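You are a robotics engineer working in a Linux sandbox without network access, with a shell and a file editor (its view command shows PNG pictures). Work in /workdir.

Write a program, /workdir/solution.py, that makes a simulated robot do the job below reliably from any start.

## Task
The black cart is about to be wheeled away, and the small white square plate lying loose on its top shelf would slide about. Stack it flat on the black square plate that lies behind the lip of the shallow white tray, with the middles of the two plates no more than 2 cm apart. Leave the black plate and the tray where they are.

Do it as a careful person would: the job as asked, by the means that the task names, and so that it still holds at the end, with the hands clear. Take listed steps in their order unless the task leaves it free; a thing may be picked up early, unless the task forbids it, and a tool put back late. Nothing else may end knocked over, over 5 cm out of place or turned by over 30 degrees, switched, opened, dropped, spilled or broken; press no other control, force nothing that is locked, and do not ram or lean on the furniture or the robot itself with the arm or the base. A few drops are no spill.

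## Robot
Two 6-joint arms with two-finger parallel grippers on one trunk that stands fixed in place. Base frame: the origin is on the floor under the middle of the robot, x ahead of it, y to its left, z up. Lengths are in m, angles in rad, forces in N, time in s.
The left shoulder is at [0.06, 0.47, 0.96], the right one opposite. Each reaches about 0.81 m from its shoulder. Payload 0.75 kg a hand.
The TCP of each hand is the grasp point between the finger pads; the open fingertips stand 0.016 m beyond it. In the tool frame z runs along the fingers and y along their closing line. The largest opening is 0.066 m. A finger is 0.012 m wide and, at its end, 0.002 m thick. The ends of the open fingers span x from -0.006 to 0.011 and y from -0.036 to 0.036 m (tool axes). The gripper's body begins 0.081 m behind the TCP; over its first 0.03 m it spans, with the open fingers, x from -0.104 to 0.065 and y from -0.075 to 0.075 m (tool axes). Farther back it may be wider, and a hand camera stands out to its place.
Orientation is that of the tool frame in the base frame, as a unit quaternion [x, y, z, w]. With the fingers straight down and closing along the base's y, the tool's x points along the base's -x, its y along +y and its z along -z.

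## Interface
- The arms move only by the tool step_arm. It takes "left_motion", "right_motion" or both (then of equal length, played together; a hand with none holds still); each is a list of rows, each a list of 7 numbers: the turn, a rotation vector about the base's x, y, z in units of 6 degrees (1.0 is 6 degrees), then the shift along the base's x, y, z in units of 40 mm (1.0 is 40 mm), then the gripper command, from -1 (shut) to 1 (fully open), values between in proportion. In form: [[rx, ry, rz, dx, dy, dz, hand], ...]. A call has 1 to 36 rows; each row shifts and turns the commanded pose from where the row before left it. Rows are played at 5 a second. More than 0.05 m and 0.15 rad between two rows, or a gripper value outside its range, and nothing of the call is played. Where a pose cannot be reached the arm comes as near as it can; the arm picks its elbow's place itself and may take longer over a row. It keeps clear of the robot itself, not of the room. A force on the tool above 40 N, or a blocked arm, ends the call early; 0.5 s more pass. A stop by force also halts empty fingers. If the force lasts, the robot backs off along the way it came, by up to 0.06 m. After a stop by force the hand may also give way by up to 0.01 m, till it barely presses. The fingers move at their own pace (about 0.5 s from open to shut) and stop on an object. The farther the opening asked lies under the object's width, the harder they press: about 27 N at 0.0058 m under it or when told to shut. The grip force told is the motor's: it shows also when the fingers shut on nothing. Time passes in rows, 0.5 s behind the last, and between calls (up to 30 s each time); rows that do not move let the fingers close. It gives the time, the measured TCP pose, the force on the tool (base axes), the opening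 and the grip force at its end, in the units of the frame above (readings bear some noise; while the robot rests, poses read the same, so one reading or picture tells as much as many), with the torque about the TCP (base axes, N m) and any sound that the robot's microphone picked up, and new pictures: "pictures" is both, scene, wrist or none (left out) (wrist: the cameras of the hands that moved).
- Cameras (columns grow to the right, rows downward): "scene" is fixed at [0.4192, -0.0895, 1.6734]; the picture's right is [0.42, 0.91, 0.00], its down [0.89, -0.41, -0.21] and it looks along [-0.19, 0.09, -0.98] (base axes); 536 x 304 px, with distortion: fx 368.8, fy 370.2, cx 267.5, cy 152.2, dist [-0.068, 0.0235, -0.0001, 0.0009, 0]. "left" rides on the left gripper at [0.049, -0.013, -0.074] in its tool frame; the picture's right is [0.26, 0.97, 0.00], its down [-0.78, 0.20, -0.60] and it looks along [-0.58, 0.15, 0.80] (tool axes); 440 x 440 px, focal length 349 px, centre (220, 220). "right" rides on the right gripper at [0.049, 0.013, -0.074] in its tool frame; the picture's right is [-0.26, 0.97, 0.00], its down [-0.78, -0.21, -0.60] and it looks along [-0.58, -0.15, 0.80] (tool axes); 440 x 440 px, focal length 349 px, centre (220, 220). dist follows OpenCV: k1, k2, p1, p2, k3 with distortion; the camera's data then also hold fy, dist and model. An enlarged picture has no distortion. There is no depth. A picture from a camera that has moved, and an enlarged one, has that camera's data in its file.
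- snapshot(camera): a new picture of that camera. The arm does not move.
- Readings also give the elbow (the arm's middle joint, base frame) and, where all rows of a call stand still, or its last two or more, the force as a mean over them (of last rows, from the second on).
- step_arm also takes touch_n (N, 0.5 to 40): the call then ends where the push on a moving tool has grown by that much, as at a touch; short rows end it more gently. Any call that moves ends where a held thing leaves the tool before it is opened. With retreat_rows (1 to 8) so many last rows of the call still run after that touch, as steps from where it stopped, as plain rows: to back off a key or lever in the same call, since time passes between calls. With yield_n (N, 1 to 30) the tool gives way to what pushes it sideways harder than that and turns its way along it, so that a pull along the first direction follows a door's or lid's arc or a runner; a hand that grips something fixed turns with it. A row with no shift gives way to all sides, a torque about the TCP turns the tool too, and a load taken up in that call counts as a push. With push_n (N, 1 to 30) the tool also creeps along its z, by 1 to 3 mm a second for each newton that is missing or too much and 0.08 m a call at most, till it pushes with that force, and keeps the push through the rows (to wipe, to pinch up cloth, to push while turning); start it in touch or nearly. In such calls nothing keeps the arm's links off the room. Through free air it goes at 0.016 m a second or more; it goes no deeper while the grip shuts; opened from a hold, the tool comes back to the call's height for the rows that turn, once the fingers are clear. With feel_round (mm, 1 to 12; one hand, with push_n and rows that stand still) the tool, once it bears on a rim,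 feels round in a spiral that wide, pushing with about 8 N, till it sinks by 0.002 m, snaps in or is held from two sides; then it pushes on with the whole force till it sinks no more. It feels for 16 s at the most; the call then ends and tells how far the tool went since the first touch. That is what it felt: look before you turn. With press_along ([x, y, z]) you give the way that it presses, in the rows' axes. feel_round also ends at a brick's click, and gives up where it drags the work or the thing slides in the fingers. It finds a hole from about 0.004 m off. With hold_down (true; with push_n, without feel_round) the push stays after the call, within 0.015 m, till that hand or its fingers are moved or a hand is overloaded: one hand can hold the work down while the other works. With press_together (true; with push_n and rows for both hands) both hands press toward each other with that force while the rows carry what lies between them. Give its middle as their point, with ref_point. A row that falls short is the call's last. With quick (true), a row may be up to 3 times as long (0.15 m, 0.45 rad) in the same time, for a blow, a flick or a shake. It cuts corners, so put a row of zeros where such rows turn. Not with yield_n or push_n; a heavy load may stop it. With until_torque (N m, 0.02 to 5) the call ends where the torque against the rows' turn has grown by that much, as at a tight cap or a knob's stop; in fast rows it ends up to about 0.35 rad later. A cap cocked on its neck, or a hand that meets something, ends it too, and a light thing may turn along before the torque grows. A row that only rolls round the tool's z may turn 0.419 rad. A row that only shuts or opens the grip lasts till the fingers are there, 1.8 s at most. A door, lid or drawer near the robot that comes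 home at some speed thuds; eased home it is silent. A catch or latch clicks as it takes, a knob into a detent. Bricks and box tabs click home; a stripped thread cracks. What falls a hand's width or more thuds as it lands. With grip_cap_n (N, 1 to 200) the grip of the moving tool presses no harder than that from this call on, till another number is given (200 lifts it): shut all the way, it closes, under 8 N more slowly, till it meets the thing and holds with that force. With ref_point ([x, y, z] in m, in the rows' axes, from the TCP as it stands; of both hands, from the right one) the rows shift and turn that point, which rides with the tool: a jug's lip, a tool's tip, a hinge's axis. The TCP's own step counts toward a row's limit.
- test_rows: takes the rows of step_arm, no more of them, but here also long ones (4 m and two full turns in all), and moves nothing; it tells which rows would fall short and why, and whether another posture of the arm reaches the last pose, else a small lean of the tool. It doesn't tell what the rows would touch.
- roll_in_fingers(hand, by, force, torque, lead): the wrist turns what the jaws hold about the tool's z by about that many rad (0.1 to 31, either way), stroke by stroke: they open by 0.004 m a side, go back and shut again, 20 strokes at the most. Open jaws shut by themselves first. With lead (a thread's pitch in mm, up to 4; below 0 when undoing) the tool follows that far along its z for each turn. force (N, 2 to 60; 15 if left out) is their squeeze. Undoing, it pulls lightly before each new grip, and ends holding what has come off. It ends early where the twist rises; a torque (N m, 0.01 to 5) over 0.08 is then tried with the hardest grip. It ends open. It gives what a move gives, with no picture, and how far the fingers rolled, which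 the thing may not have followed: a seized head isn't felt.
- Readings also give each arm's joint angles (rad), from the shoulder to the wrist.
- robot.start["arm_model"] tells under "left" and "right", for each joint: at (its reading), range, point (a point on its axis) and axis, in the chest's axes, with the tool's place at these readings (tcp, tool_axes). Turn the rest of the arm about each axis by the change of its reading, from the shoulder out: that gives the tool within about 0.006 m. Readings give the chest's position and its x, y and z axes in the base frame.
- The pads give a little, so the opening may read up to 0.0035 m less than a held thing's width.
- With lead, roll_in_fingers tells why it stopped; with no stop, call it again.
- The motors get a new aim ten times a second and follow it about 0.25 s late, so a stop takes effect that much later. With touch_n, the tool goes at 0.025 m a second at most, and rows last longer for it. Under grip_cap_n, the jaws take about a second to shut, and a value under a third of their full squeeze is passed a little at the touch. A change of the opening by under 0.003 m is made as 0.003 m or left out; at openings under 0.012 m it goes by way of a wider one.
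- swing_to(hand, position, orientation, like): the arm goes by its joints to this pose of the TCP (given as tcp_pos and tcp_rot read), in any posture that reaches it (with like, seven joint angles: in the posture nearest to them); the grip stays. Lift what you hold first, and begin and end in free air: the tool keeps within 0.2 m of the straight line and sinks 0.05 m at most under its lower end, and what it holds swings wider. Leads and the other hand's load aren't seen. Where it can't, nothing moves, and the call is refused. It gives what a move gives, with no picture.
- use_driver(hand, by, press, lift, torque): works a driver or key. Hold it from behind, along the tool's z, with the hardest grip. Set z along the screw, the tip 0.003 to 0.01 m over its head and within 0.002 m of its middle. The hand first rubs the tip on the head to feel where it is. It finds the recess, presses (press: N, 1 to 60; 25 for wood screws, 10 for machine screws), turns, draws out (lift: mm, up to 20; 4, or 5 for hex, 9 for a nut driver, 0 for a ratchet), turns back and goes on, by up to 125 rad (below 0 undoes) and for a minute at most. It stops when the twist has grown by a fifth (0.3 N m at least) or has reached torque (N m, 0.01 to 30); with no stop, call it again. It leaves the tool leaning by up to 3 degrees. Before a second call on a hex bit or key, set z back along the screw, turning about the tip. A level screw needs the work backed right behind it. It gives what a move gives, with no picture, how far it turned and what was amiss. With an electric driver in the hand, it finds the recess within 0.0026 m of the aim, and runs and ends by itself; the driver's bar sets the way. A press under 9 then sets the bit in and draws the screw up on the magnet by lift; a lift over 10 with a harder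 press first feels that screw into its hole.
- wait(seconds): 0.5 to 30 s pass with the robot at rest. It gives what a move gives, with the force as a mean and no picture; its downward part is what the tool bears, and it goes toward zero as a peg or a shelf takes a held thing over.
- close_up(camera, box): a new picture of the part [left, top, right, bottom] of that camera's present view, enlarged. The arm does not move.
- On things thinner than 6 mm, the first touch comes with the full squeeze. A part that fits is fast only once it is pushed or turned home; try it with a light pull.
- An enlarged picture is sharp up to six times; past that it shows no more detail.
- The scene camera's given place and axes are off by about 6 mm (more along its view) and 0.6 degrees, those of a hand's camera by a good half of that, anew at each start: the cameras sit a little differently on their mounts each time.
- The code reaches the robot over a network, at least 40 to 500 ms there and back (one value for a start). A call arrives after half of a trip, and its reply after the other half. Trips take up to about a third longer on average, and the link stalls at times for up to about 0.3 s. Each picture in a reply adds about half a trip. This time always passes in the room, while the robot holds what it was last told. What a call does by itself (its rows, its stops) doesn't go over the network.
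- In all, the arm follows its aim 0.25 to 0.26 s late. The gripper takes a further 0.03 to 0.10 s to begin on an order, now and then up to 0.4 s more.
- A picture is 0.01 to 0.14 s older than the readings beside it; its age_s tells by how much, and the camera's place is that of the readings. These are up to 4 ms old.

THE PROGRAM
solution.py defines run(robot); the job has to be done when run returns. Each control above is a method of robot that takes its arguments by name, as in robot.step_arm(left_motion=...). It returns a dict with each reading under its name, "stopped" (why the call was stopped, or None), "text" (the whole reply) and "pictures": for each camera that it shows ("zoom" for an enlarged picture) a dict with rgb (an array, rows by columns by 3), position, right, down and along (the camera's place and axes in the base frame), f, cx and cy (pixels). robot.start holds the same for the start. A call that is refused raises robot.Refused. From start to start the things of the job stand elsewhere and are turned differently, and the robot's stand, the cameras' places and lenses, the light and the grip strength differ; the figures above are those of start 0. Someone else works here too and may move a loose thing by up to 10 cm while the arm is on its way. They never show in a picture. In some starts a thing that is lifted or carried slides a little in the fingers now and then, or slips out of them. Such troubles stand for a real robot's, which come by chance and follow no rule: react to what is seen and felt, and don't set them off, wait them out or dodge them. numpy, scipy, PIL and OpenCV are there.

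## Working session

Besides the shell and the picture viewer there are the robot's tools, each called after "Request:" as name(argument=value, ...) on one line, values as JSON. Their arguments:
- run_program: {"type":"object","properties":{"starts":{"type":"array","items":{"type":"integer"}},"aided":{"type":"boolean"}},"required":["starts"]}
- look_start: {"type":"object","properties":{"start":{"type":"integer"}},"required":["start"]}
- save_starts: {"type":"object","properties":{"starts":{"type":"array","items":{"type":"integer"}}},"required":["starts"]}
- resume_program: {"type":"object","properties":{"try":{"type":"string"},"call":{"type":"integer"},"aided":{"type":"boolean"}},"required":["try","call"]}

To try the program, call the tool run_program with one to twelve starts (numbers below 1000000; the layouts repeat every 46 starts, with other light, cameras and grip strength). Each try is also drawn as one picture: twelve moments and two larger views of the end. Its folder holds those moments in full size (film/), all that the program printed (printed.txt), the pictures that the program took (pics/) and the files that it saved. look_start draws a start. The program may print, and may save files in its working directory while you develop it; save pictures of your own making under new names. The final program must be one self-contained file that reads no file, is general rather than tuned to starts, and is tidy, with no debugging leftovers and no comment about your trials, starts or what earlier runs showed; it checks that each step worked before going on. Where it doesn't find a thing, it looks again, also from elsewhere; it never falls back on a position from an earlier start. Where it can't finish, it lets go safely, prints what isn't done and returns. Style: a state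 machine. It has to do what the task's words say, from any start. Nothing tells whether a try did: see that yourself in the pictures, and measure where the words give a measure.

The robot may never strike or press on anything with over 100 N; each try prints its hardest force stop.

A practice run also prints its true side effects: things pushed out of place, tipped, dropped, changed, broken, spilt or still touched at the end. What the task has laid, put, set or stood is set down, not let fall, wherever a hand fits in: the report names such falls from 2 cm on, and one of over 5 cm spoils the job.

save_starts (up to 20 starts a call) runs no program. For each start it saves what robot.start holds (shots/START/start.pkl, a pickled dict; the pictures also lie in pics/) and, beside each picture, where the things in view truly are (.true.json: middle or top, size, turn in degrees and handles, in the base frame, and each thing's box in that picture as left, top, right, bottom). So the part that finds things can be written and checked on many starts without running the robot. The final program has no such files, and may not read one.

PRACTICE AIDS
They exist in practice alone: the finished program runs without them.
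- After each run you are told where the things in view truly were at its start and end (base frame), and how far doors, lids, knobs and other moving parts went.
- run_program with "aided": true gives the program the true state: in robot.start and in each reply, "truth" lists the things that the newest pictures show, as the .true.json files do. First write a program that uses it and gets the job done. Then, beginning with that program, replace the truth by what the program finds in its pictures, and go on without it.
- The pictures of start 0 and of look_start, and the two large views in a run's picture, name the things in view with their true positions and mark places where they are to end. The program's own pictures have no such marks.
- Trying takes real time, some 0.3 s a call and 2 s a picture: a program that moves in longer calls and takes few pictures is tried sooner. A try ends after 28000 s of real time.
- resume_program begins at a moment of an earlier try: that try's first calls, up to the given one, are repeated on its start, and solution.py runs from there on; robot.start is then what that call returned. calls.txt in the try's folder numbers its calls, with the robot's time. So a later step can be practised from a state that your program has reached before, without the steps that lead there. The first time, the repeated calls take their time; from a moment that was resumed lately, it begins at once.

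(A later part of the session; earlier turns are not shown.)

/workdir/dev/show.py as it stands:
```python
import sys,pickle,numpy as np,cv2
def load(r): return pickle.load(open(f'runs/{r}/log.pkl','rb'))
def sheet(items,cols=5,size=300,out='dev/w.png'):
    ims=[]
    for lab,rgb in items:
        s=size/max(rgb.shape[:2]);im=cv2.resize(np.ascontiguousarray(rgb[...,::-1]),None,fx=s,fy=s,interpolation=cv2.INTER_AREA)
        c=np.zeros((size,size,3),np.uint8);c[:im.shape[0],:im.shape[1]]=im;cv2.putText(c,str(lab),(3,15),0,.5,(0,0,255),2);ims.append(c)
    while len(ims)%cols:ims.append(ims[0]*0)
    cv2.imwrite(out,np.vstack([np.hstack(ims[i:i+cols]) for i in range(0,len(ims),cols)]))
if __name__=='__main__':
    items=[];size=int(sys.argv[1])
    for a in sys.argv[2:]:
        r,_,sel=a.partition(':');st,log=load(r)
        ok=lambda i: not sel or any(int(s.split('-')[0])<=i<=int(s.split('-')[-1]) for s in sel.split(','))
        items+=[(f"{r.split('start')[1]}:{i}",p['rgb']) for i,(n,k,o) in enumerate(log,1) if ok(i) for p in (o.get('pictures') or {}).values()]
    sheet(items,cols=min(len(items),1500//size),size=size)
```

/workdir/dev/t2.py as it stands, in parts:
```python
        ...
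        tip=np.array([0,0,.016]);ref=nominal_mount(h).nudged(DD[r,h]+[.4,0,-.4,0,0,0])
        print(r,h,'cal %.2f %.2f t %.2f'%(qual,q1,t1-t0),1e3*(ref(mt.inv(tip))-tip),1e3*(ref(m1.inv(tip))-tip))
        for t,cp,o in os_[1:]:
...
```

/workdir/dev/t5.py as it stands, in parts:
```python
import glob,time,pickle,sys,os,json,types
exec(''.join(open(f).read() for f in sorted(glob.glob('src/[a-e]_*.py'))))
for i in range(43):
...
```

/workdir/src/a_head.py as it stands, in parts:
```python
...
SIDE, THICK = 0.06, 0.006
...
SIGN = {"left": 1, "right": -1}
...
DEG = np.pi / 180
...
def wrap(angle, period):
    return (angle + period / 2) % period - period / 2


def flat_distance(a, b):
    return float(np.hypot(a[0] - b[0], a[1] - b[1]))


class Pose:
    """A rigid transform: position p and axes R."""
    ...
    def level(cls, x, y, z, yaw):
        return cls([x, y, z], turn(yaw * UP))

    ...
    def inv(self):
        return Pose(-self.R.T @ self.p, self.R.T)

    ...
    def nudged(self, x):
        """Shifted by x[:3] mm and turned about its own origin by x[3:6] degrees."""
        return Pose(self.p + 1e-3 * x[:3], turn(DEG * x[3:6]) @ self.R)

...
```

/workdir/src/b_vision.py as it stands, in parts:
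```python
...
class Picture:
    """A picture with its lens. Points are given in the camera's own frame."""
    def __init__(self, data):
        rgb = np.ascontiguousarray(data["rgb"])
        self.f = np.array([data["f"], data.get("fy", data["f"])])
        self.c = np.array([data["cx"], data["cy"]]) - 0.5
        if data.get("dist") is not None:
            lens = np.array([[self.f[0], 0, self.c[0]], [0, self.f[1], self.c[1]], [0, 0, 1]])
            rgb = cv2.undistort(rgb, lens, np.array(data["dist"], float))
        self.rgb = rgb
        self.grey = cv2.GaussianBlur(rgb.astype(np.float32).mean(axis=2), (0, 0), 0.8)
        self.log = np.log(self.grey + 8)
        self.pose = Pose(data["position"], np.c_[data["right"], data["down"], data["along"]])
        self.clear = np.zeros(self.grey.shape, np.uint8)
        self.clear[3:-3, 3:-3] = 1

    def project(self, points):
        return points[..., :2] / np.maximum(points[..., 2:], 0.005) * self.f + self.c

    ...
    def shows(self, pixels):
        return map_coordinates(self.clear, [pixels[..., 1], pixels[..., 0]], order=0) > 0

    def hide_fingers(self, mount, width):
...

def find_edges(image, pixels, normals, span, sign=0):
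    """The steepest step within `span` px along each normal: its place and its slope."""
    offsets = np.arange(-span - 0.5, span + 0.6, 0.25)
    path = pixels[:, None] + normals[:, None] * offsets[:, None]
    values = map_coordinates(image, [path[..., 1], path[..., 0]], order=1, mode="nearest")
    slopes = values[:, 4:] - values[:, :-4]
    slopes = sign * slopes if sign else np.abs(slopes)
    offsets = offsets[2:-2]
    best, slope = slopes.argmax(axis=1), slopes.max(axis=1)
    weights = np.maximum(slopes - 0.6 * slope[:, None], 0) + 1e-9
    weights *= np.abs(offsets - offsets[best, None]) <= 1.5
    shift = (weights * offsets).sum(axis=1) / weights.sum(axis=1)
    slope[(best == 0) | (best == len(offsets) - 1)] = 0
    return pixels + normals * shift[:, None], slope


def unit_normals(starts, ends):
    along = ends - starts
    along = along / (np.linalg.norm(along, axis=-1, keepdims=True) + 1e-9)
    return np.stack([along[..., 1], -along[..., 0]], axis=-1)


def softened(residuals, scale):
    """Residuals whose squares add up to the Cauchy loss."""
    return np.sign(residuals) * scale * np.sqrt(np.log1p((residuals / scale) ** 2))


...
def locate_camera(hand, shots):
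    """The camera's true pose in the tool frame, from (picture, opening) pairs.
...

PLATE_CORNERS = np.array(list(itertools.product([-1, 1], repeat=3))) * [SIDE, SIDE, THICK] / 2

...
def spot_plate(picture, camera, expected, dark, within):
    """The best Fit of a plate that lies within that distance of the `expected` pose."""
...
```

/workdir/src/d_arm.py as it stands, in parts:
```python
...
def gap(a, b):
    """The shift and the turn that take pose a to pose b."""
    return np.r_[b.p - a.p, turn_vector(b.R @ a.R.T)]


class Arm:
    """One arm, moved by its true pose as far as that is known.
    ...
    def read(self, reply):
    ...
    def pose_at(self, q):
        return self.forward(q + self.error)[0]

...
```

Request:
run_program(starts=[0,25,2,3,9,10,12,15,20,22,26,31], aided=true)

```text
start 0: the program ran to its end; ended at 51 s after 37 calls; force stops 0; side effects: none; picture: runs/009_start0/film.png
truly, at the start (base frame, m): plastic specimen middle [0.383, 0.02, 0.853], turned 0.0 degrees; plastic specimen middle [0.441, -0.13, 0.857], turned 2.0 degrees; specimen tray middle [0.403, -0.13, 0.856], turned 0.0 degrees; led driver middle [0.398, -0.314, 0.869], turned -8.0 degrees; smoke sensor middle [0.6, -0.316, 0.872], turned 3.0 degrees; power supply middle [0.393, -0.47, 0.871], turned -2.0 degrees; relay box middle [0.586, -0.48, 0.875], turned 0.0 degrees
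truly, at the end (base frame, m): plastic specimen middle [0.413, -0.065, 0.861], turned -1.0 degrees; plastic specimen middle [0.441, -0.13, 0.857], turned 2.0 degrees; specimen tray middle [0.403, -0.13, 0.856], turned 0.0 degrees; power supply middle [0.393, -0.47, 0.871], turned -2.0 degrees; led driver middle [0.398, -0.314, 0.869], turned -8.0 degrees; relay box middle [0.586, -0.48, 0.875], turned 0.0 degrees

start 25: the program ran to its end; ended at 56 s after 37 calls; force stops 0; side effects: none; picture: runs/009_start25/film.png
truly, at the start (base frame, m): plastic specimen middle [0.493, 0.02, 0.853], turned 0.0 degrees; plastic specimen middle [0.551, -0.13, 0.857], turned 2.0 degrees; specimen tray middle [0.513, -0.13, 0.856], turned 0.0 degrees; led driver middle [0.508, -0.314, 0.869], turned -8.0 degrees; power supply middle [0.503, -0.47, 0.871], turned -2.0 degrees; smoke sensor middle [0.71, -0.316, 0.872], turned 3.0 degrees
truly, at the end (base frame, m): plastic specimen middle [0.539, -0.105, 0.864], turned 3.0 degrees; plastic specimen middle [0.551, -0.129, 0.857], turned 2.0 degrees; specimen tray middle [0.513, -0.129, 0.856], turned 0.0 degrees; power supply middle [0.503, -0.469, 0.871], turned -2.0 degrees; led driver middle [0.508, -0.313, 0.869], turned -8.0 degrees; relay box middle [0.696, -0.48, 0.875], turned 0.0 degrees

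start 2: the program ran to its end; ended at 53 s after 37 calls; force stops 0; side effects: none; picture: runs/009_start2/film.png
truly, at the start (base frame, m): plastic specimen middle [0.374, 0.02, 0.853], turned 0.0 degrees; plastic specimen middle [0.432, -0.13, 0.857], turned 2.0 degrees; specimen tray middle [0.394, -0.13, 0.856], turned 0.0 degrees; led driver middle [0.389, -0.314, 0.869], turned -8.0 degrees; power supply middle [0.384, -0.47, 0.871], turned -2.0 degrees; smoke sensor middle [0.591, -0.316, 0.872], turned 3.0 degrees
truly, at the end (base frame, m): plastic specimen middle [0.393, -0.068, 0.862], turned 0.0 degrees; plastic specimen middle [0.432, -0.13, 0.857], turned 2.0 degrees; specimen tray middle [0.394, -0.13, 0.856], turned 0.0 degrees; power supply middle [0.384, -0.47, 0.871], turned -2.0 degrees; relay box middle [0.577, -0.48, 0.875], turned 0.0 degrees; led driver middle [0.389, -0.314, 0.869], turned -8.0 degrees; smoke sensor middle [0.591, -0.316, 0.872], turned 3.0 degrees

start 3: the program ran to its end; ended at 47 s after 37 calls; force stops 0; side effects: none; picture: runs/009_start3/film.png
truly, at the start (base frame, m): plastic specimen middle [0.35, 0.145, 0.853], turned 0.0 degrees; plastic specimen middle [0.408, -0.005, 0.857], turned 2.0 degrees; specimen tray middle [0.37, -0.005, 0.856], turned 0.0 degrees; led driver middle [0.365, -0.189, 0.869], turned -8.0 degrees; power supply middle [0.36, -0.345, 0.871], turned -2.0 degrees; smoke sensor middle [0.567, -0.191, 0.872], turned 3.0 degrees; relay box middle [0.553, -0.355, 0.875], turned 0.0 degrees
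truly, at the end (base frame, m): plastic specimen middle [0.349, 0.065, 0.86], turned 7.0 degrees; plastic specimen middle [0.408, -0.005, 0.857], turned 2.0 degrees; specimen tray middle [0.37, -0.005, 0.856], turned 0.0 degrees; power supply middle [0.36, -0.345, 0.871], turned -2.0 degrees; relay box middle [0.553, -0.356, 0.875], turned 0.0 degrees; led driver middle [0.365, -0.189, 0.869], turned -8.0 degrees

start 9: the program ran to its end; ended at 46 s after 37 calls; force stops 0; side effects: none; picture: runs/009_start9/film.png
truly, at the start (base frame, m): plastic specimen middle [0.4, -0.134, 0.853], turned 0.0 degrees; plastic specimen middle [0.458, -0.284, 0.857], turned 2.0 degrees; specimen tray middle [0.42, -0.284, 0.856], turned 0.0 degrees; led driver middle [0.415, -0.468, 0.869], turned -8.0 degrees; power supply middle [0.41, -0.624, 0.871], turned -2.0 degrees; smoke sensor middle [0.617, -0.47, 0.872], turned 3.0 degrees; relay box middle [0.603, -0.634, 0.875], turned 0.0 degrees
truly, at the end (base frame, m): plastic specimen middle [0.431, -0.253, 0.864], turned 8.0 degrees; plastic specimen middle [0.458, -0.284, 0.857], turned 2.0 degrees; specimen tray middle [0.42, -0.284, 0.856], turned 0.0 degrees; power supply middle [0.41, -0.624, 0.871], turned -2.0 degrees; led driver middle [0.415, -0.468, 0.869], turned -8.0 degrees; relay box middle [0.603, -0.635, 0.875], turned 0.0 degrees; smoke sensor middle [0.617, -0.47, 0.872], turned 3.0 degrees

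start 10: the program ran to its end; ended at 53 s after 37 calls; force stops 0; side effects: none; picture: runs/009_start10/film.png
truly, at the start (base frame, m): plastic specimen middle [0.376, 0.07, 0.853], turned 0.0 degrees; plastic specimen middle [0.434, -0.08, 0.857], turned 2.0 degrees; specimen tray middle [0.396, -0.08, 0.856], turned 0.0 degrees; led driver middle [0.391, -0.264, 0.869], turned -8.0 degrees; power supply middle [0.386, -0.42, 0.871], turned -2.0 degrees; smoke sensor middle [0.593, -0.266, 0.872], turned 3.0 degrees; relay box middle [0.579, -0.43, 0.875], turned 0.0 degrees
truly, at the end (base frame, m): plastic specimen middle [0.387, -0.012, 0.861], turned 6.0 degrees; plastic specimen middle [0.434, -0.08, 0.857], turned 2.0 degrees; specimen tray middle [0.396, -0.08, 0.856], turned 0.0 degrees; power supply middle [0.386, -0.42, 0.871], turned -2.0 degrees; relay box middle [0.579, -0.43, 0.875], turned 0.0 degrees; led driver middle [0.391, -0.264, 0.869], turned -8.0 degrees

start 12: the program ran to its end; ended at 44 s after 37 calls; force stops 0; side effects: none; picture: runs/009_start12/film.png
truly, at the start (base frame, m): plastic specimen middle [0.3, 0.039, 0.853], turned 0.0 degrees; plastic specimen middle [0.358, -0.111, 0.857], turned 2.0 degrees; specimen tray middle [0.32, -0.111, 0.856], turned 0.0 degrees; led driver middle [0.315, -0.295, 0.869], turned -8.0 degrees; smoke sensor middle [0.517, -0.297, 0.872], turned 3.0 degrees; power supply middle [0.31, -0.451, 0.871], turned -2.0 degrees; relay box middle [0.503, -0.461, 0.875], turned 0.0 degrees
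truly, at the end (base frame, m): plastic specimen middle [0.317, -0.045, 0.861], turned 0.0 degrees; plastic specimen middle [0.358, -0.11, 0.857], turned 2.0 degrees; specimen tray middle [0.32, -0.11, 0.856], turned 0.0 degrees; power supply middle [0.31, -0.45, 0.871], turned -2.0 degrees; relay box middle [0.503, -0.46, 0.875], turned 0.0 degrees; led driver middle [0.315, -0.293, 0.869], turned -8.0 degrees; smoke sensor middle [0.517, -0.296, 0.872], turned 3.0 degrees

start 15: the program ran to its end; ended at 50 s after 37 calls; force stops 0; side effects: none; picture: runs/009_start15/film.png
truly, at the start (base frame, m): plastic specimen middle [0.513, -0.03, 0.853], turned 0.0 degrees; plastic specimen middle [0.571, -0.18, 0.857], turned 2.0 degrees; specimen tray middle [0.533, -0.18, 0.856], turned 0.0 degrees; led driver middle [0.528, -0.364, 0.869], turned -8.0 degrees; power supply middle [0.523, -0.52, 0.871], turned -2.0 degrees; smoke sensor middle [0.73, -0.366, 0.872], turned 3.0 degrees; relay box middle [0.716, -0.53, 0.875], turned 0.0 degrees
truly, at the end (base frame, m): plastic specimen middle [0.54, -0.153, 0.864], turned -2.0 degrees; plastic specimen middle [0.571, -0.18, 0.857], turned 2.0 degrees; specimen tray middle [0.533, -0.18, 0.856], turned 0.0 degrees; power supply middle [0.523, -0.52, 0.871], turned -2.0 degrees; led driver middle [0.528, -0.364, 0.869], turned -8.0 degrees

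start 20: the program ran to its end; ended at 61 s after 39 calls; force stops 0; side effects: none; picture: runs/009_start20/film.png
truly, at the start (base frame, m): plastic specimen middle [0.4, -0.104, 0.853], turned 0.0 degrees; plastic specimen middle [0.458, -0.254, 0.857], turned 2.0 degrees; specimen tray middle [0.42, -0.254, 0.856], turned 0.0 degrees; led driver middle [0.415, -0.438, 0.869], turned -8.0 degrees; power supply middle [0.41, -0.594, 0.871], turned -2.0 degrees; smoke sensor middle [0.617, -0.44, 0.872], turned 3.0 degrees; relay box middle [0.603, -0.604, 0.875], turned 0.0 degrees
truly, at the end (base frame, m): plastic specimen middle [0.426, -0.213, 0.865], turned 5.0 degrees; plastic specimen middle [0.458, -0.254, 0.857], turned 2.0 degrees; specimen tray middle [0.42, -0.254, 0.856], turned 0.0 degrees; power supply middle [0.41, -0.594, 0.871], turned -2.0 degrees; led driver middle [0.415, -0.438, 0.869], turned -8.0 degrees; relay box middle [0.603, -0.604, 0.875], turned 0.0 degrees; smoke sensor middle [0.617, -0.44, 0.872], turned 3.0 degrees

start 22: the program ran to its end; ended at 50 s after 37 calls; force stops 0; side effects: none; picture: runs/009_start22/film.png
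truly, at the start (base frame, m): plastic specimen middle [0.4, 0.234, 0.853], turned 0.0 degrees; plastic specimen middle [0.458, 0.084, 0.857], turned 2.0 degrees; specimen tray middle [0.42, 0.084, 0.856], turned 0.0 degrees; led driver middle [0.415, -0.1, 0.869], turned -8.0 degrees; power supply middle [0.41, -0.256, 0.871], turned -2.0 degrees; smoke sensor middle [0.617, -0.102, 0.872], turned 3.0 degrees; relay box middle [0.603, -0.266, 0.875], turned 0.0 degrees
truly, at the end (base frame, m): plastic specimen middle [0.431, 0.151, 0.861], turned 7.0 degrees; plastic specimen middle [0.458, 0.084, 0.857], turned 2.0 degrees; specimen tray middle [0.42, 0.084, 0.856], turned 0.0 degrees; power supply middle [0.41, -0.256, 0.871], turned -2.0 degrees

start 26: the program ran to its end; ended at 53 s after 43 calls; force stops 0; side effects: none; picture: runs/009_start26/film.png
truly, at the start (base frame, m): plastic specimen middle [0.439, 0.02, 0.853], turned 0.0 degrees; plastic specimen middle [0.497, -0.13, 0.857], turned 2.0 degrees; specimen tray middle [0.459, -0.13, 0.856], turned 0.0 degrees; led driver middle [0.454, -0.314, 0.869], turned -8.0 degrees; power supply middle [0.449, -0.47, 0.871], turned -2.0 degrees; smoke sensor middle [0.656, -0.316, 0.872], turned 3.0 degrees
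truly, at the end (base frame, m): plastic specimen middle [0.443, -0.067, 0.861], turned 1.0 degrees; plastic specimen middle [0.497, -0.13, 0.857], turned 2.0 degrees; specimen tray middle [0.459, -0.13, 0.856], turned 0.0 degrees; power supply middle [0.449, -0.47, 0.871], turned -2.0 degrees; led driver middle [0.454, -0.314, 0.869], turned -8.0 degrees; relay box middle [0.642, -0.48, 0.875], turned 0.0 degrees

start 31: the program ran to its end; ended at 51 s after 39 calls; force stops 0; side effects: none; picture: runs/009_start31/film.png
truly, at the start (base frame, m): plastic specimen middle [0.35, 0.029, 0.853], turned 0.0 degrees; plastic specimen middle [0.408, -0.121, 0.857], turned 2.0 degrees; specimen tray middle [0.37, -0.121, 0.856], turned 0.0 degrees; led driver middle [0.365, -0.305, 0.869], turned -8.0 degrees; power supply middle [0.36, -0.461, 0.871], turned -2.0 degrees; smoke sensor middle [0.567, -0.307, 0.872], turned 3.0 degrees; relay box middle [0.553, -0.471, 0.875], turned 0.0 degrees
truly, at the end (base frame, m): plastic specimen middle [0.376, -0.088, 0.864], turned 11.0 degrees; plastic specimen middle [0.408, -0.12, 0.857], turned 2.0 degrees; specimen tray middle [0.37, -0.12, 0.856], turned 0.0 degrees; power supply middle [0.36, -0.46, 0.871], turned -2.0 degrees; relay box middle [0.553, -0.471, 0.875], turned 0.0 degrees; led driver middle [0.365, -0.304, 0.869], turned -8.0 degrees; smoke sensor middle [0.567, -0.306, 0.872], turned 3.0 degrees
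```

```bash
cd /workdir && for d in runs/009*; do echo == $d $(sed -n 1,2p $d/out.txt); grep 'servo\|lifted' $d/out.txt | sed 's/\] \[[^]]*\] \[[^]]*\]$/]/' | cut -c1-70; done; python3 dev/show.py 300 009_start0:25-31,37 009_start25:25-31,37 009_start9:25-31,37 009_start15:25-31,37
```

```text
== runs/009_start0 3 scores 0.893 0.853 0.906 3 right 20.000 93.000 92.000
13 servo [-15.8   0.3  24.8] [-0.   0.2  0.1]
15 servo [ 0.1  0.2 12.9] [ 0.1  0.1 -0.3]
17 servo [ 1.1 -0.3  1. ] [-0.  -0.1 -0.1]
21 lifted 0.059 [ 1.2  0.1  1.  -0.   0.  -0. ]
== runs/009_start10 3 scores 0.924 0.842 0.911 3 right 32.000 93.000 92.000
13 servo [-17.3  -2.7  24.5] [-0.   1.7  0.3]
15 servo [ 0.6 -0.7 13.9] [ 0.1  0.3 -0.2]
17 servo [ 1.1 -0.1  2.3] [-0.   0.1 -0.2]
21 lifted 0.059 [ 1.4  0.1  2.7 -0.1  0.7 -0.2]
== runs/009_start12 3 scores 0.847 0.857 0.889 3 right 10.000 87.000 91.000
13 servo [-10.7  -3.4  26.2] [-0.2  0.3 -0.2]
15 servo [0.6 0.6 9.8] [-0.1  0.5 -0.2]
17 servo [-0.9  0.9  0.2] [ 0.  -0.3  0.3]
21 lifted 0.059 [-1.   0.   0.2 -0.3 -0.1  0.4]
== runs/009_start15 3 scores 0.857 0.829 0.915 3 right 32.000 3.000 2.000
13 servo [-21.4  -0.   24.3] [-0.1  0.1  0. ]
15 servo [ 0.6  1.1 12.9] [ 0.1 -0.  -0.1]
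17 servo [-0.1  0.2  0.9] [ 0.3 -0.2  0.1]
21 lifted 0.059 [-0.   0.   0.8  0.2 -0.1 -0. ]
== runs/009_start2 3 scores 0.914 0.849 0.907 3 right 26.000 93.000 92.000
13 servo [-16.9   1.   23.7] [0.  0.2 0.2]
15 servo [ 0.5 -1.1 13.3] [-0.3 -0.1  0.1]
17 servo [0.2 2.  0.7] [0.1 0.  0.1]
21 lifted 0.059 [0.3 0.1 0.5 0.1 0.1 0.2]
== runs/009_start20 3 scores 0.885 0.843 0.906 3 right 0.000 3.000 2.000
13 servo [-8.3  2.3 26. ] [-0.1  0.2  0.2]
15 servo [ 3.   1.6 13.8] [ 0.4 -0.2  0.3]
17 servo [ 0.8  0.8 12.8] [ 0.1 -0.1 -0.2]
19 servo [-0.7  0.6 -0. ] [ 0.   0.  -0.1]
23 lifted 0.059 [-0.6 -0.  -0.  -0.1  0.1 -0.1]
== runs/009_start22 3 scores 0.852 0.874 0.902 3 left 20.000 -3.000 2.000
13 servo [-13.3   0.1  26.4] [-0.2 -0.  -0. ]
15 servo [ 0.1 -0.3 12.4] [ 0.2 -0.1 -0.3]
17 servo [0.3 0.  1. ] [-0.1  0.  -0.1]
21 lifted 0.059 [ 0.3 -0.   0.9 -0.1 -0.2 -0.2]
== runs/009_start25 3 scores 0.868 0.871 0.847 3 right 40.000 87.000 82.000
13 servo [-24.7  -0.1  23.9] [ 0. -0.  0.]
15 servo [-0.2  0.3 12.2] [-0.1  0.1  0.2]
17 servo [-8.2  2.2  1. ] [-0.1 -1.  -1.4]
21 lifted 0.059 [-0.5 -0.1  0.4  0.  -0.1  0.8]
== runs/009_start26 3 scores 0.921 0.843 0.910 3 right 32.000 87.000 92.000
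13 servo [-20.8   0.2  24.2] [-0.2  0.  -0. ]
15 servo [-0.9  1.5 11.1] [-0.1  0.2 -0.1]
17 servo [ 0.8  1.7 11.7] [0.3 0.  0. ]
19 servo [ 1.8 -1.3 13.1] [-0.3 -0.1  0.2]
21 servo [-0.2 -0.2 11.2] [-0.2  0.1 -0. ]
23 servo [-1.1  0.3  2.3] [-0.2  0.1 -0.1]
27 lifted 0.059 [-1.   0.1  2.3 -0.2  0.  -0. ]
== runs/009_start3 3 scores 0.907 0.844 0.902 3 left 20.000 -87.000 -88.000
13 servo [-15.6  -0.2  27.1] [ 0.   0.3 -0.1]
15 servo [ 0.3  0.2 11.9] [ 0.  -0.1  0.3]
17 servo [ 1.  -0.6  0.7] [-0.  -0.2 -0.3]
21 lifted 0.059 [ 1.1 -0.   0.6  0.  -0.1 -0.4]
== runs/009_start31 3 scores 0.855 0.850 0.902 3 right 20.000 93.000 92.000
13 servo [-16.7   0.5  26.6] [-0.3  0.   0.1]
15 servo [-0.9  2.8 10.8] [-0.1  0.1  0.2]
17 servo [ 0.3  1.  10.3] [ 0.2 -0.2 -0.2]
19 servo [-2.3  1.6  0.6] [ 0.4  0.3 -0. ]
23 lifted 0.059 [-2.3  0.   0.4  0.2 -0.   0.2]
== runs/009_start9 3 scores 0.890 0.859 0.858 3 right 0.000 3.000 2.000
13 servo [-8.3  1.  24.4] [0.  0.  0.1]
15 servo [-0.4  0.2 13.1] [ 0.   0.2 -0.2]
17 servo [ 1.3 -0.5  1.3] [ 0.1 -0.  -0.2]
21 lifted 0.059 [ 1.4  0.   1.3 -0.   0.2 -0.1]
```

View /workdir/dev/w.png

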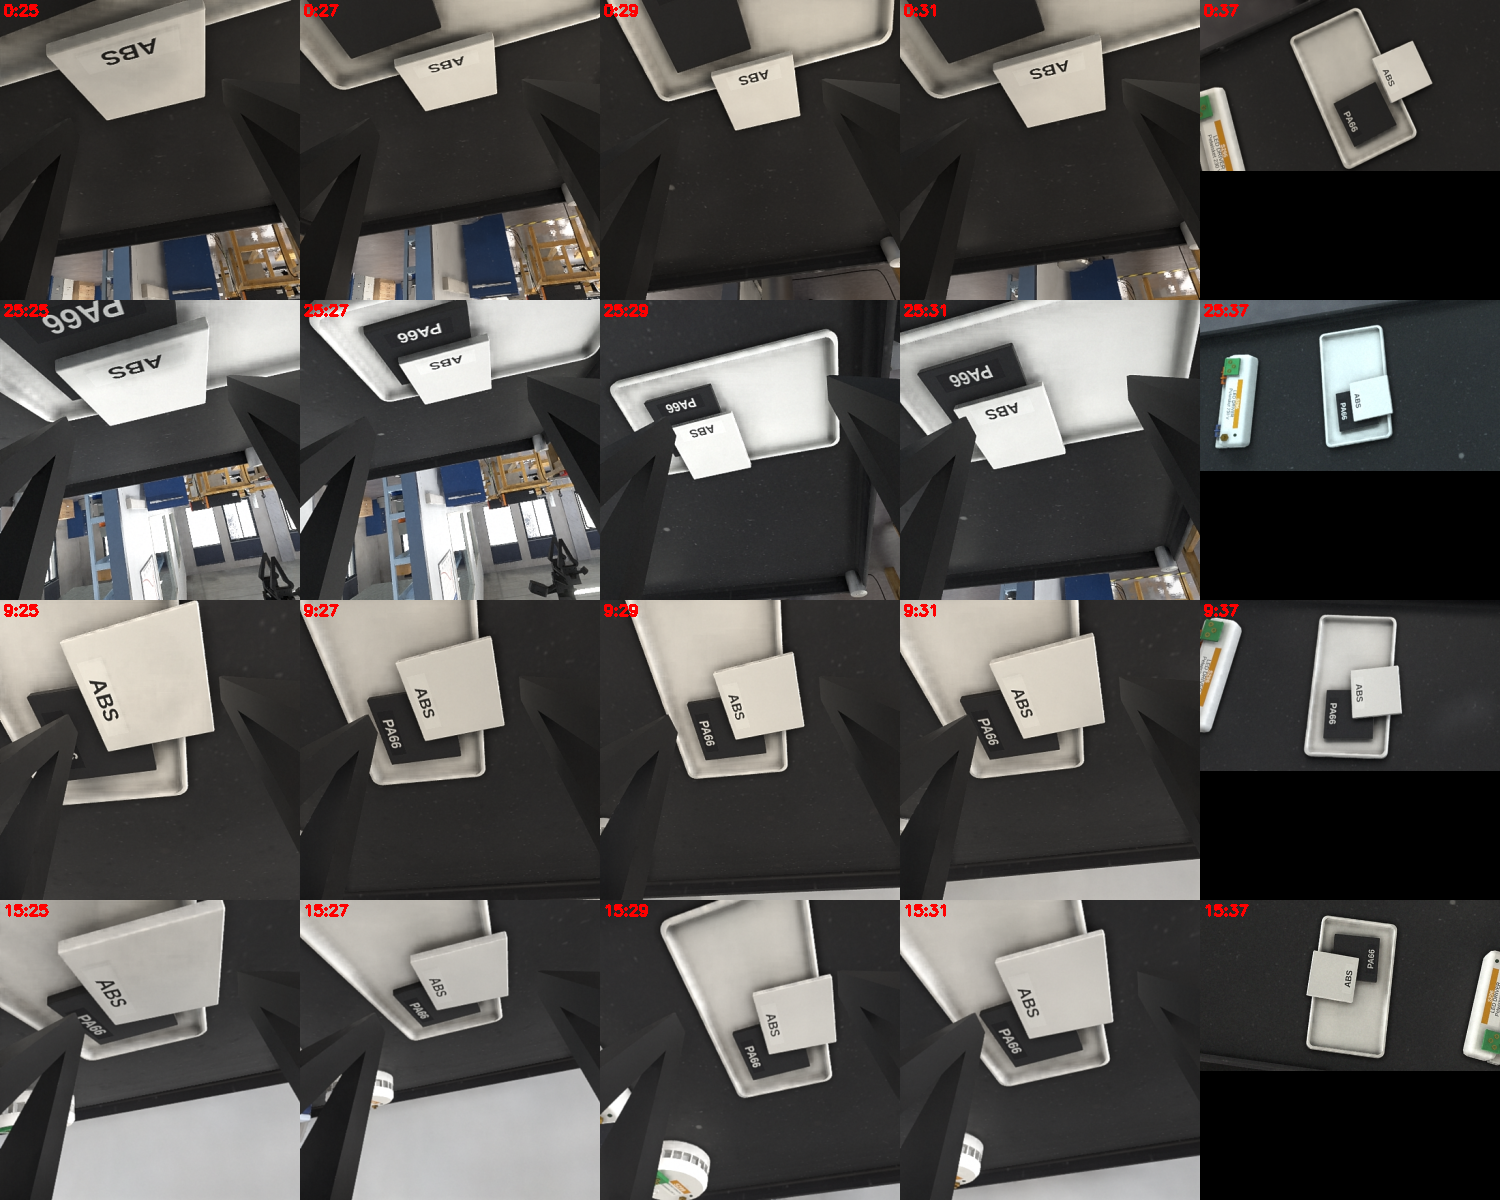

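```bash
cd /workdir && cp src/b_vision.py dev/old_vision.py && cat > dev/mkset.py <<'E'
# data set of wrist views with reference camera poses (joint offsets fitted to the truth)
import glob,time,pickle,sys,types
exec(open('src/a_head.py').read()+open('dev/old_vision.py').read()+open('src/d_arm.py').read())
np.set_printoptions(precision=2,suppress=True,linewidth=200)
D=[]
for r in sorted(glob.glob('runs/00[689]*')):
    log=pickle.load(open(r+'/log.pkl','rb'));n=int(r.split('start')[1])
    if '006' in r:
        st=pickle.load(open(f'shots/{n}/start.pkl','rb'));log=[(t,{},o) for t,_,_,_,o in log]
    else: st,log=log
    for h in SIGN:
        arm=Arm(types.SimpleNamespace(start=st),h);V=[];cur={}
        for t in [t for _,_,o in log if 'scene' in o['pictures'] for t in o['truth'] if t['name']=='plastic specimen'][:2]:cur[int(t['centre'][2]==.857)]=t
        for i,(_,k,o) in enumerate(log,1):
            if h+'_width' in o:arm.read(o)
            if h in o['pictures']:
                for t in o['truth']:
                    if t['name']=='plastic specimen':cur[int(t['centre'][2]==.857 and flat_distance(t['centre'],cur[1]['centre'])<.008)]=t
                V.append(dict(run=r[5:],i=i,h=h,q=arm.q.copy(),width=arm.width,data=o['pictures'][h],truth=dict(cur)))
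        op=[v for v in V if v['width']>.065]
        if len(op)<5:continue
        mt,qual=locate_camera(h,[(Picture(v['data']),v['width']) for v in op[:4]]);F=[]
        for v in op:
            for k,t in v['truth'].items():
                if t['centre'][2]>.858 or flat_distance(t['centre'],arm.pose_at(v['q']).p)>.09 or (k and v['truth'][0]['centre'][2]>.854):continue
                pic=Picture(v['data']);pic.hide_fingers(mt,.066);P=Pose.level(*t['centre'],t['yaw']*DEG)
                f=spot_plate(pic,arm.pose_at(v['q'])@mt,P,bool(k),.06)
                if f:F.append((v['q'],f.pose,P))
        if len(F)<3:continue
        err=lambda x:np.array([gap(P,arm.pose_at(q+x*DEG)@mt@f)/[.001,.001,.001,DEG,DEG,DEG] for q,f,P in F])
        x=least_squares(lambda x:(err(x)/[1,1,1,.2,.2,.2]).ravel(),np.zeros(6),loss='cauchy').x
        print(r,h,len(F),x,np.abs(err(x)).max(0))
        for v in V:
            v['mount']=(mt.p,mt.R);T=arm.pose_at(v['q']+x*DEG);v['tool']=(T.p,T.R)
            if v['width']>.05 and min(flat_distance(t['centre'],T.p) for t in v['truth'].values())<.1 and T.p[2]<.98:D.append(v)
pickle.dump(D,open('dev/set.pkl','wb'));print(len(D))
E
python3 dev/mkset.py
python3 - <<'E'
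s=open('/workdir/src/b_vision.py').read()
i=s.index("PLATE_CORNERS =")
s=s[:i]+'''# Corners 0-3 run round the plate's top, 4-7 lie under them.
PLATE_CORNERS = np.array([[x, y, z] for z in (1, -1) for x, y in ((1, -1), (1, 1), (-1, 1), (-1, -1))]
                         ) * [SIDE, SIDE, THICK] / 2
NEXT_CORNER = np.array([1, 2, 3, 0, 5, 6, 7, 4])
DIRECTIONS = 16

Fit = namedtuple("Fit", "pose score")


def crisp_edges(picture):
    """For each direction of its normal, how clearly a sharp straight edge runs through each pixel.

    A faint sharp edge counts like a strong one and soft shading not at all, so
    that the white plate shows against the white tray.
    """
    y, x = np.mgrid[-10:11, -10:11]
    maps = []
    for angle in np.arange(DIRECTIONS) * np.pi / DIRECTIONS:
        across, along = x * np.cos(angle) + y * np.sin(angle), y * np.cos(angle) - x * np.sin(angle)
        kernels = [across * np.exp(-(across / width) ** 2 / 2 - (along / 4) ** 2 / 2) for width in (1, 2.5)]
        fine, broad = (np.abs(cv2.filter2D(picture.raw, -1, k / (k * across).sum())) for k in kernels)
        crisp = np.maximum(fine - 1.2 * broad, 0) ** 2
        maps.append(crisp / (crisp + (0.25 + 2.5 * np.percentile(fine[::4, ::4], 40)) ** 2))
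    return np.float32(maps)


class PlateFinder:
    """Finds a plate's pose in one picture's camera frame."""

    def __init__(self, picture):
        self.picture = picture
        edges = crisp_edges(picture) * picture.clear
        self.maps = {}
        for slack in (5, 2, 0):
            disc = cv2.getStructuringElement(cv2.MORPH_ELLIPSE, (2 * slack + 3,) * 2)
            maps = [cv2.GaussianBlur(cv2.dilate(layer, disc), (0, 0), 0.6 + slack / 2) for layer in edges]
            self.maps[slack] = np.where(picture.clear, maps, np.float32(0.45))
        low, high = np.percentile(picture.grey[::2, ::2], [15, 99])
        self.white = np.clip(5 * (picture.grey - low) / max(high - low, 30) - 1.1, 0, 1)

    def cells(self, pixels):
        index = np.clip(pixels + 0.5, 0, np.array(self.white.shape[::-1]) - 1).astype(int)
        return index[..., 1], index[..., 0]

    def corners(self, guess, nudges):
        turns = Rotation.from_rotvec(DEG * nudges[:, 3:]).as_matrix()
        return self.picture.project(guess(PLATE_CORNERS @ turns.transpose(0, 2, 1) + 1e-3 * nudges[:, None, :3]))

    def rate(self, corners, dark, slack):
        """How well each set of corner pixels fits a plate in the picture, 1 at best."""
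        ends = corners[:, NEXT_CORNER]
        normals = unit_normals(corners, ends)
        layer = np.round(np.arctan2(normals[..., 1], normals[..., 0]) * DIRECTIONS / np.pi).astype(int)
        shares = np.linspace(0.07, 0.93, 8 if slack else 20)[:, None, None, None]
        edges = self.maps[slack][(layer % DIRECTIONS, *self.cells(corners + shares * (ends - corners)))].mean(axis=0)
        side_shows = ((corners[:, 4:] - corners[:, :4]) * normals[:, :4]).sum(axis=-1) < 0
        sides = np.where(side_shows, 0.25 * edges[:, :4] + 0.75 * edges[:, 4:], edges[:, :4])
        middle = corners[:, :4].mean(axis=1, keepdims=True)
        rim = np.hstack([corners[:, :4], (corners + ends)[:, :4] / 2, middle])
        cells = self.cells(middle + 0.75 * (rim - middle))
        wrong = np.abs(self.white[cells] - (not dark)) * self.picture.clear[cells]
        return sides.mean(axis=1) - np.maximum(wrong.mean(axis=1) - 0.12, 0)

    def search(self, guess, spread, dark):
        """Hill-climb from the best of many poses within `spread` (mm, degrees) of the guess."""
        random = np.random.default_rng(0)
        moves = (self.corners(guess, np.eye(6)) - self.corners(guess, np.zeros((1, 6)))).reshape(6, -1)
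        x = random.uniform(-1, 1, (20000, 6)) * spread
        for slack, climbers in ((5, 120), (2, 40), (0, 6)):
            def rate(x):
                beyond = np.maximum(np.abs(x) / spread - 1, 0).sum(axis=1)
                return self.rate(self.corners(guess, x), dark, slack) - 0.2 * beyond

            x = x[np.argsort(-rate(x))[:climbers]]
            shape = np.linalg.cholesky(np.linalg.inv(
                moves @ moves.T / (1.5 + 1.5 * slack) ** 2 + np.diag(16 / np.square(spread))))
            for _ in range(8):
                tried = x[:, None] + random.normal(size=(climbers, 16, 6)) @ shape.T
                tried[:, 0] = x
                x = tried[np.arange(climbers), rate(tried.reshape(-1, 6)).reshape(climbers, -1).argmax(axis=1)]
        return [guess @ Pose([0, 0, 0]).nudged(nudge) for nudge in x[np.argsort(-rate(x))[:3]]]

    def refine(self, guess):
        """Fit the plate's outline to the nearest edges, to a fraction of a pixel."""
        picture, x = self.picture, np.zeros(6)
        for image, span in ((picture.log, 3), (picture.grey, 2)):
            corners = self.corners(guess, x[None])[0]
            hull = cv2.convexHull(np.float32(corners), returnPoints=False).ravel()
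            rows = []
            for a, b in zip(hull, np.roll(hull, -1)):
                count = int(np.linalg.norm(PLATE_CORNERS[a] - PLATE_CORNERS[b]) / 0.0024)
                rows += [(a, b, share) for share in np.linspace(0, 1, count + 2)[1:-1]]
            a, b, share = (np.array(column) for column in zip(*rows))
            pixels = corners[a] + share[:, None] * (corners[b] - corners[a])
            normals = unit_normals(corners[a], corners[b])
            found = find_edges(image, pixels, normals, span)[0]
            slope = find_edges(picture.grey, found, normals, 2)[1]
            weights = picture.shows(pixels) * picture.shows(found) * slope ** 2 / (slope ** 2 + 9)

            def residuals(x):
                corners = self.corners(guess, x[None])[0]
                gaps = ((found - corners[a]) * unit_normals(corners[a], corners[b])).sum(axis=-1)
                return np.r_[weights * softened(gaps, span / 4), x / 4]

            x = least_squares(residuals, x, method="lm", max_nfev=100, ftol=1e-4).x
        return guess @ Pose([0, 0, 0]).nudged(x)

    def find(self, guess, spread, dark=False):
        poses = [self.refine(pose) for pose in self.search(guess, np.array(spread, float), dark)]
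        fits = [Fit(pose, float(self.rate(self.picture.project(pose(PLATE_CORNERS))[None], dark, 0)[0]))
                for pose in poses]
        return max(fits, key=lambda fit: fit.score)
'''
s=s.replace("""        self.grey = cv2.GaussianBlur(rgb.astype(np.float32).mean(axis=2), (0, 0), 0.8)
""","""        self.raw = rgb.astype(np.float32).mean(axis=2)
        self.grey = cv2.GaussianBlur(self.raw, (0, 0), 0.8)
""").replace("span, sign=0):","span):").replace("""    slopes = values[:, 4:] - values[:, :-4]
    slopes = sign * slopes if sign else np.abs(slopes)
""","""    slopes = np.abs(values[:, 4:] - values[:, :-4])
""")
open('/workdir/src/b_vision.py','w').write(s)
E
cat > dev/t6.py <<'E'
import glob,time,pickle,sys,types
from multiprocessing import Pool
sys.path.insert(0,'dev');from show import sheet
exec(''.join(open(f).read() for f in sorted(glob.glob('src/[a-e]_*.py'))))
np.set_printoptions(precision=2,suppress=True,linewidth=200);cv2.setNumThreads(1)
D=pickle.load(open('dev/set.pkl','rb'))
def draw(pic,pose):
    im=pic.rgb.copy();c=pic.project(pose(PLATE_CORNERS))
    for a in range(8):
        for s in np.linspace(0,1,14):cv2.circle(im,tuple((c[a]+s*(c[NEXT_CORNER[a]]-c[a])).round().astype(int).tolist()),1,(0,255,0) if a<4 else (255,0,0),-1)
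    return im
def one(j):
    v=D[j];T=Pose(*v['tool']);mt=Pose(*v['mount']);cam=T@mt;w,b=v['truth'][0],v['truth'][1]
    rng=np.random.default_rng(j)
    if v['width']<.065:kind,t,sp='held',w,[12,12,5,10,10,5]
    elif w['centre'][2]>.854:kind,t,sp='fallen',w,[25,25,10,20,20,20]
    elif flat_distance(w['centre'],T.p)<flat_distance(b['centre'],T.p):kind,t,sp='white',w,[30,30,15,6,6,12]
    else:kind,t,sp='black',b,[30,30,15,6,6,12]
    P=Pose.level(*t['centre'],t['yaw']*DEG);pic=Picture(v['data']);pic.hide_fingers(mt,v['width'])
    vis=pic.shows(pic.project((cam.inv@P)(np.vstack([PLATE_CORNERS,(PLATE_CORNERS+PLATE_CORNERS[NEXT_CORNER])/2])))).mean()
    n=rng.uniform(-.7,.7,6)*sp
    if kind=='fallen':n[3:5]=0
    t0=time.time();f=PlateFinder(pic).find(cam.inv@P@Pose([0,0,0]).nudged(n),sp,kind=='black');W=cam@f.pose
    e=np.r_[1e3*(W.p-P.p),W.tilt/DEG-t['tilt'],wrap(W.yaw-P.yaw,np.pi/2)/DEG]
    return kind,e,f.score,vis,time.time()-t0,f"{v['run'][:3]}_{v['run'][9:]}:{v['i']}",draw(pic,f.pose)
R=Pool(2).map(one,range(0,len(D),int(sys.argv[1])))
for kind in('white','black','held','fallen'):
    r=[x for x in R if x[0]==kind and x[3]>.6];E=np.abs([x[1] for x in r])
    print(kind,len(r),'p50',np.median(E,0),'p90',np.percentile(E,90,axis=0),'max',E.max(0),'score',np.percentile([x[2] for x in r],[0,5,50]),'t %.2f'%np.mean([x[4] for x in r]))
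R=sorted([x for x in R if x[3]>.6],key=lambda x:-np.abs(x[1]/[1,1,1,.5,.5]).max())[:12]
for x in R:print(x[5],x[0],x[1],'%.2f %.2f'%x[2:4])
sheet([(x[5],x[6]) for x in R],cols=4,size=375)
E
OMP_NUM_THREADS=1 OPENBLAS_NUM_THREADS=1 python3 dev/t6.py 1
```

```text
runs/006_start12 left 12 [ 0.63  0.37 -0.22 -2.18  0.48  0.93] [0.68 1.56 1.68 0.23 0.24 0.27]
runs/006_start12 right 20 [-1.29 -0.38  0.16  2.44  1.46 -3.6 ] [0.97 0.92 1.18 0.52 0.92 0.43]
runs/006_start22 left 20 [ 0.57 -0.88  1.08 -0.42 -1.57  3.73] [1.01 1.65 1.43 0.58 0.54 0.35]
runs/006_start27 left 11 [-0.12 -0.19 -0.11  1.1  -0.11  1.46] [2.61 2.98 2.9  0.18 0.35 0.18]
runs/006_start27 right 20 [-0.48 -0.93  1.07  2.08 -0.97 -0.42] [0.7  1.31 2.07 0.42 0.52 0.27]
runs/006_start3 left 18 [ 0.41 -0.07  0.16 -1.09 -0.04  0.84] [1.16 1.61 2.14 0.67 0.93 0.45]
runs/006_start3 right 10 [-0.52 -0.63  0.88  1.91 -0.44 -2.36] [1.26 1.05 2.49 0.69 0.56 0.34]
runs/006_start5 left 20 [-0.27  0.05 -0.1   0.23  0.73 -1.2 ] [1.02 1.44 1.26 0.66 0.68 0.42]
runs/006_start5 right 6 [-0.09 -0.2   0.46 -0.02  0.49 -1.49] [0.56 0.7  1.33 0.51 0.64 0.34]
runs/006_start6 left 13 [-1.26 -0.37  0.18  2.38  0.79  4.2 ] [2.97 1.26 2.23 0.15 0.37 0.14]
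runs/006_start6 right 16 [-0.3   0.09 -0.23 -0.81  1.73 -3.37] [4.79 8.57 2.62 1.52 2.61 1.91]
runs/006_start8 right 6 [-0.34 -1.81  2.73  1.64 -2.67  3.6 ] [3.27 3.53 2.49 1.31 1.72 1.32]
runs/006_start9 right 20 [-0.09 -0.81  0.9   0.83 -0.99  2.47] [0.86 1.86 1.13 0.27 0.64 0.24]
runs/008_start1 right 6 [-1.71 -0.94  1.15  4.3  -0.49  2.01] [1.03 0.5  0.54 0.38 0.98 0.05]
runs/008_start7 left 6 [-0.3  -0.1   0.07  1.1   0.36  2.84] [0.36 0.72 0.91 0.44 0.08 0.26]
runs/009_start0 right 6 [-0.12 -0.47  0.8   0.54 -0.85  0.94] [0.53 0.73 1.06 0.32 0.08 0.04]
runs/009_start10 right 6 [ 0.86 -0.15  0.47 -2.39 -0.87  1.  ] [0.37 3.27 1.43 4.11 0.09 0.27]
runs/009_start12 right 6 [-1.53 -0.21 -0.08  2.98  1.7  -4.06] [1.42 0.8  0.73 0.38 0.07 0.07]
runs/009_start15 right 6 [ 1.56 -0.93  2.22 -3.11 -3.09  0.99] [0.35 1.41 4.06 0.16 0.68 0.18]
runs/009_start2 right 6 [ 0.58  0.23 -0.13 -2.54  0.45  1.55] [0.18 0.36 1.2  0.46 0.09 0.05]
runs/009_start20 right 7 [ 0.72 -0.34  0.72 -0.94 -1.41  3.46] [1.05 0.45 1.82 0.37 1.16 0.16]
runs/009_start22 left 6 [ 0.67 -0.81  1.17 -0.75 -1.68  4.14] [1.19 0.64 0.68 0.09 0.13 0.14]
runs/009_start25 right 6 [ 0.3  -1.06  2.15  0.61 -2.36 -4.11] [0.66 8.17 0.72 3.64 0.58 1.57]
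runs/009_start26 right 9 [-0.11  0.78 -1.34 -1.11  2.05  3.51] [0.42 0.79 0.66 0.26 0.08 0.05]
runs/009_start3 left 6 [ 0.03  0.04 -0.03 -0.31  0.23  0.04] [0.25 0.49 1.04 0.45 0.07 0.1 ]
runs/009_start31 right 7 [-0.45 -0.39  0.89  1.35 -1.04  4.05] [0.41 0.66 2.97 0.74 0.08 0.07]
runs/009_start9 right 6 [-0.2  -0.84  1.11  1.02 -1.27  2.23] [0.53 0.39 0.7  0.3  1.32 0.01]
393
white 160 p50 [0.24 0.23 0.33 0.15 0.04] p90 [0.66 0.8  1.38 0.41 0.15] max [13.25  5.38 11.34  6.34  2.23] score [0.88 0.92 0.99] t 0.32
black 119 p50 [0.41 0.5  0.62 0.28 0.08] p90 [1.09 1.36 1.55 0.57 0.22] max [10.06  4.39  7.11  3.73  1.95] score [0.86 0.88 0.95] t 0.32
held 46 p50 [0.36 0.37 0.27 0.27 0.12] p90 [1.02 0.89 0.71 0.58 0.45] max [1.68 2.02 2.51 1.12 1.39] score [0.73 0.82 0.87] t 0.33
fallen 65 p50 [0.55 0.55 0.65 0.43 0.36] p90 [1.64 2.14 1.8  0.83 0.51] max [2.96 4.63 2.16 2.76 1.16] score [0.85 0.9  0.99] t 0.33
006_6:14 white [ 13.25   5.38 -11.34   6.34  -2.23] 0.88 0.81
006_6:22 black [10.06 -4.39 -7.11  3.73  1.95] 0.86 0.88
008_7:29 fallen [ 0.76 -3.29 -0.08  2.76  0.81] 0.88 0.88
009_25:29 fallen [-2.96  4.63 -2.15  1.    1.16] 0.90 0.81
009_15:7 black [-0.22 -0.03 -4.05  0.69  0.18] 0.95 1.00
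009_15:29 fallen [ 0.86 -3.87 -1.81 -0.62 -0.42] 0.99 0.88
009_15:9 black [-0.24  0.56 -3.57  0.59  0.05] 0.96 1.00
009_31:31 fallen [ 0.47 -0.24 -0.1  -1.76  0.47] 0.97 1.00
009_25:31 fallen [-2.25  3.4  -0.99  0.67  0.88] 0.90 0.88
009_25:27 fallen [ 0.29  3.12  0.62  0.46 -0.05] 0.99 1.00
009_31:7 black [-0.41  0.35 -2.98  0.75  0.01] 0.96 1.00
006_27:21 black [ 2.6  -2.97 -2.89  0.17 -0.09] 0.92 1.00
```

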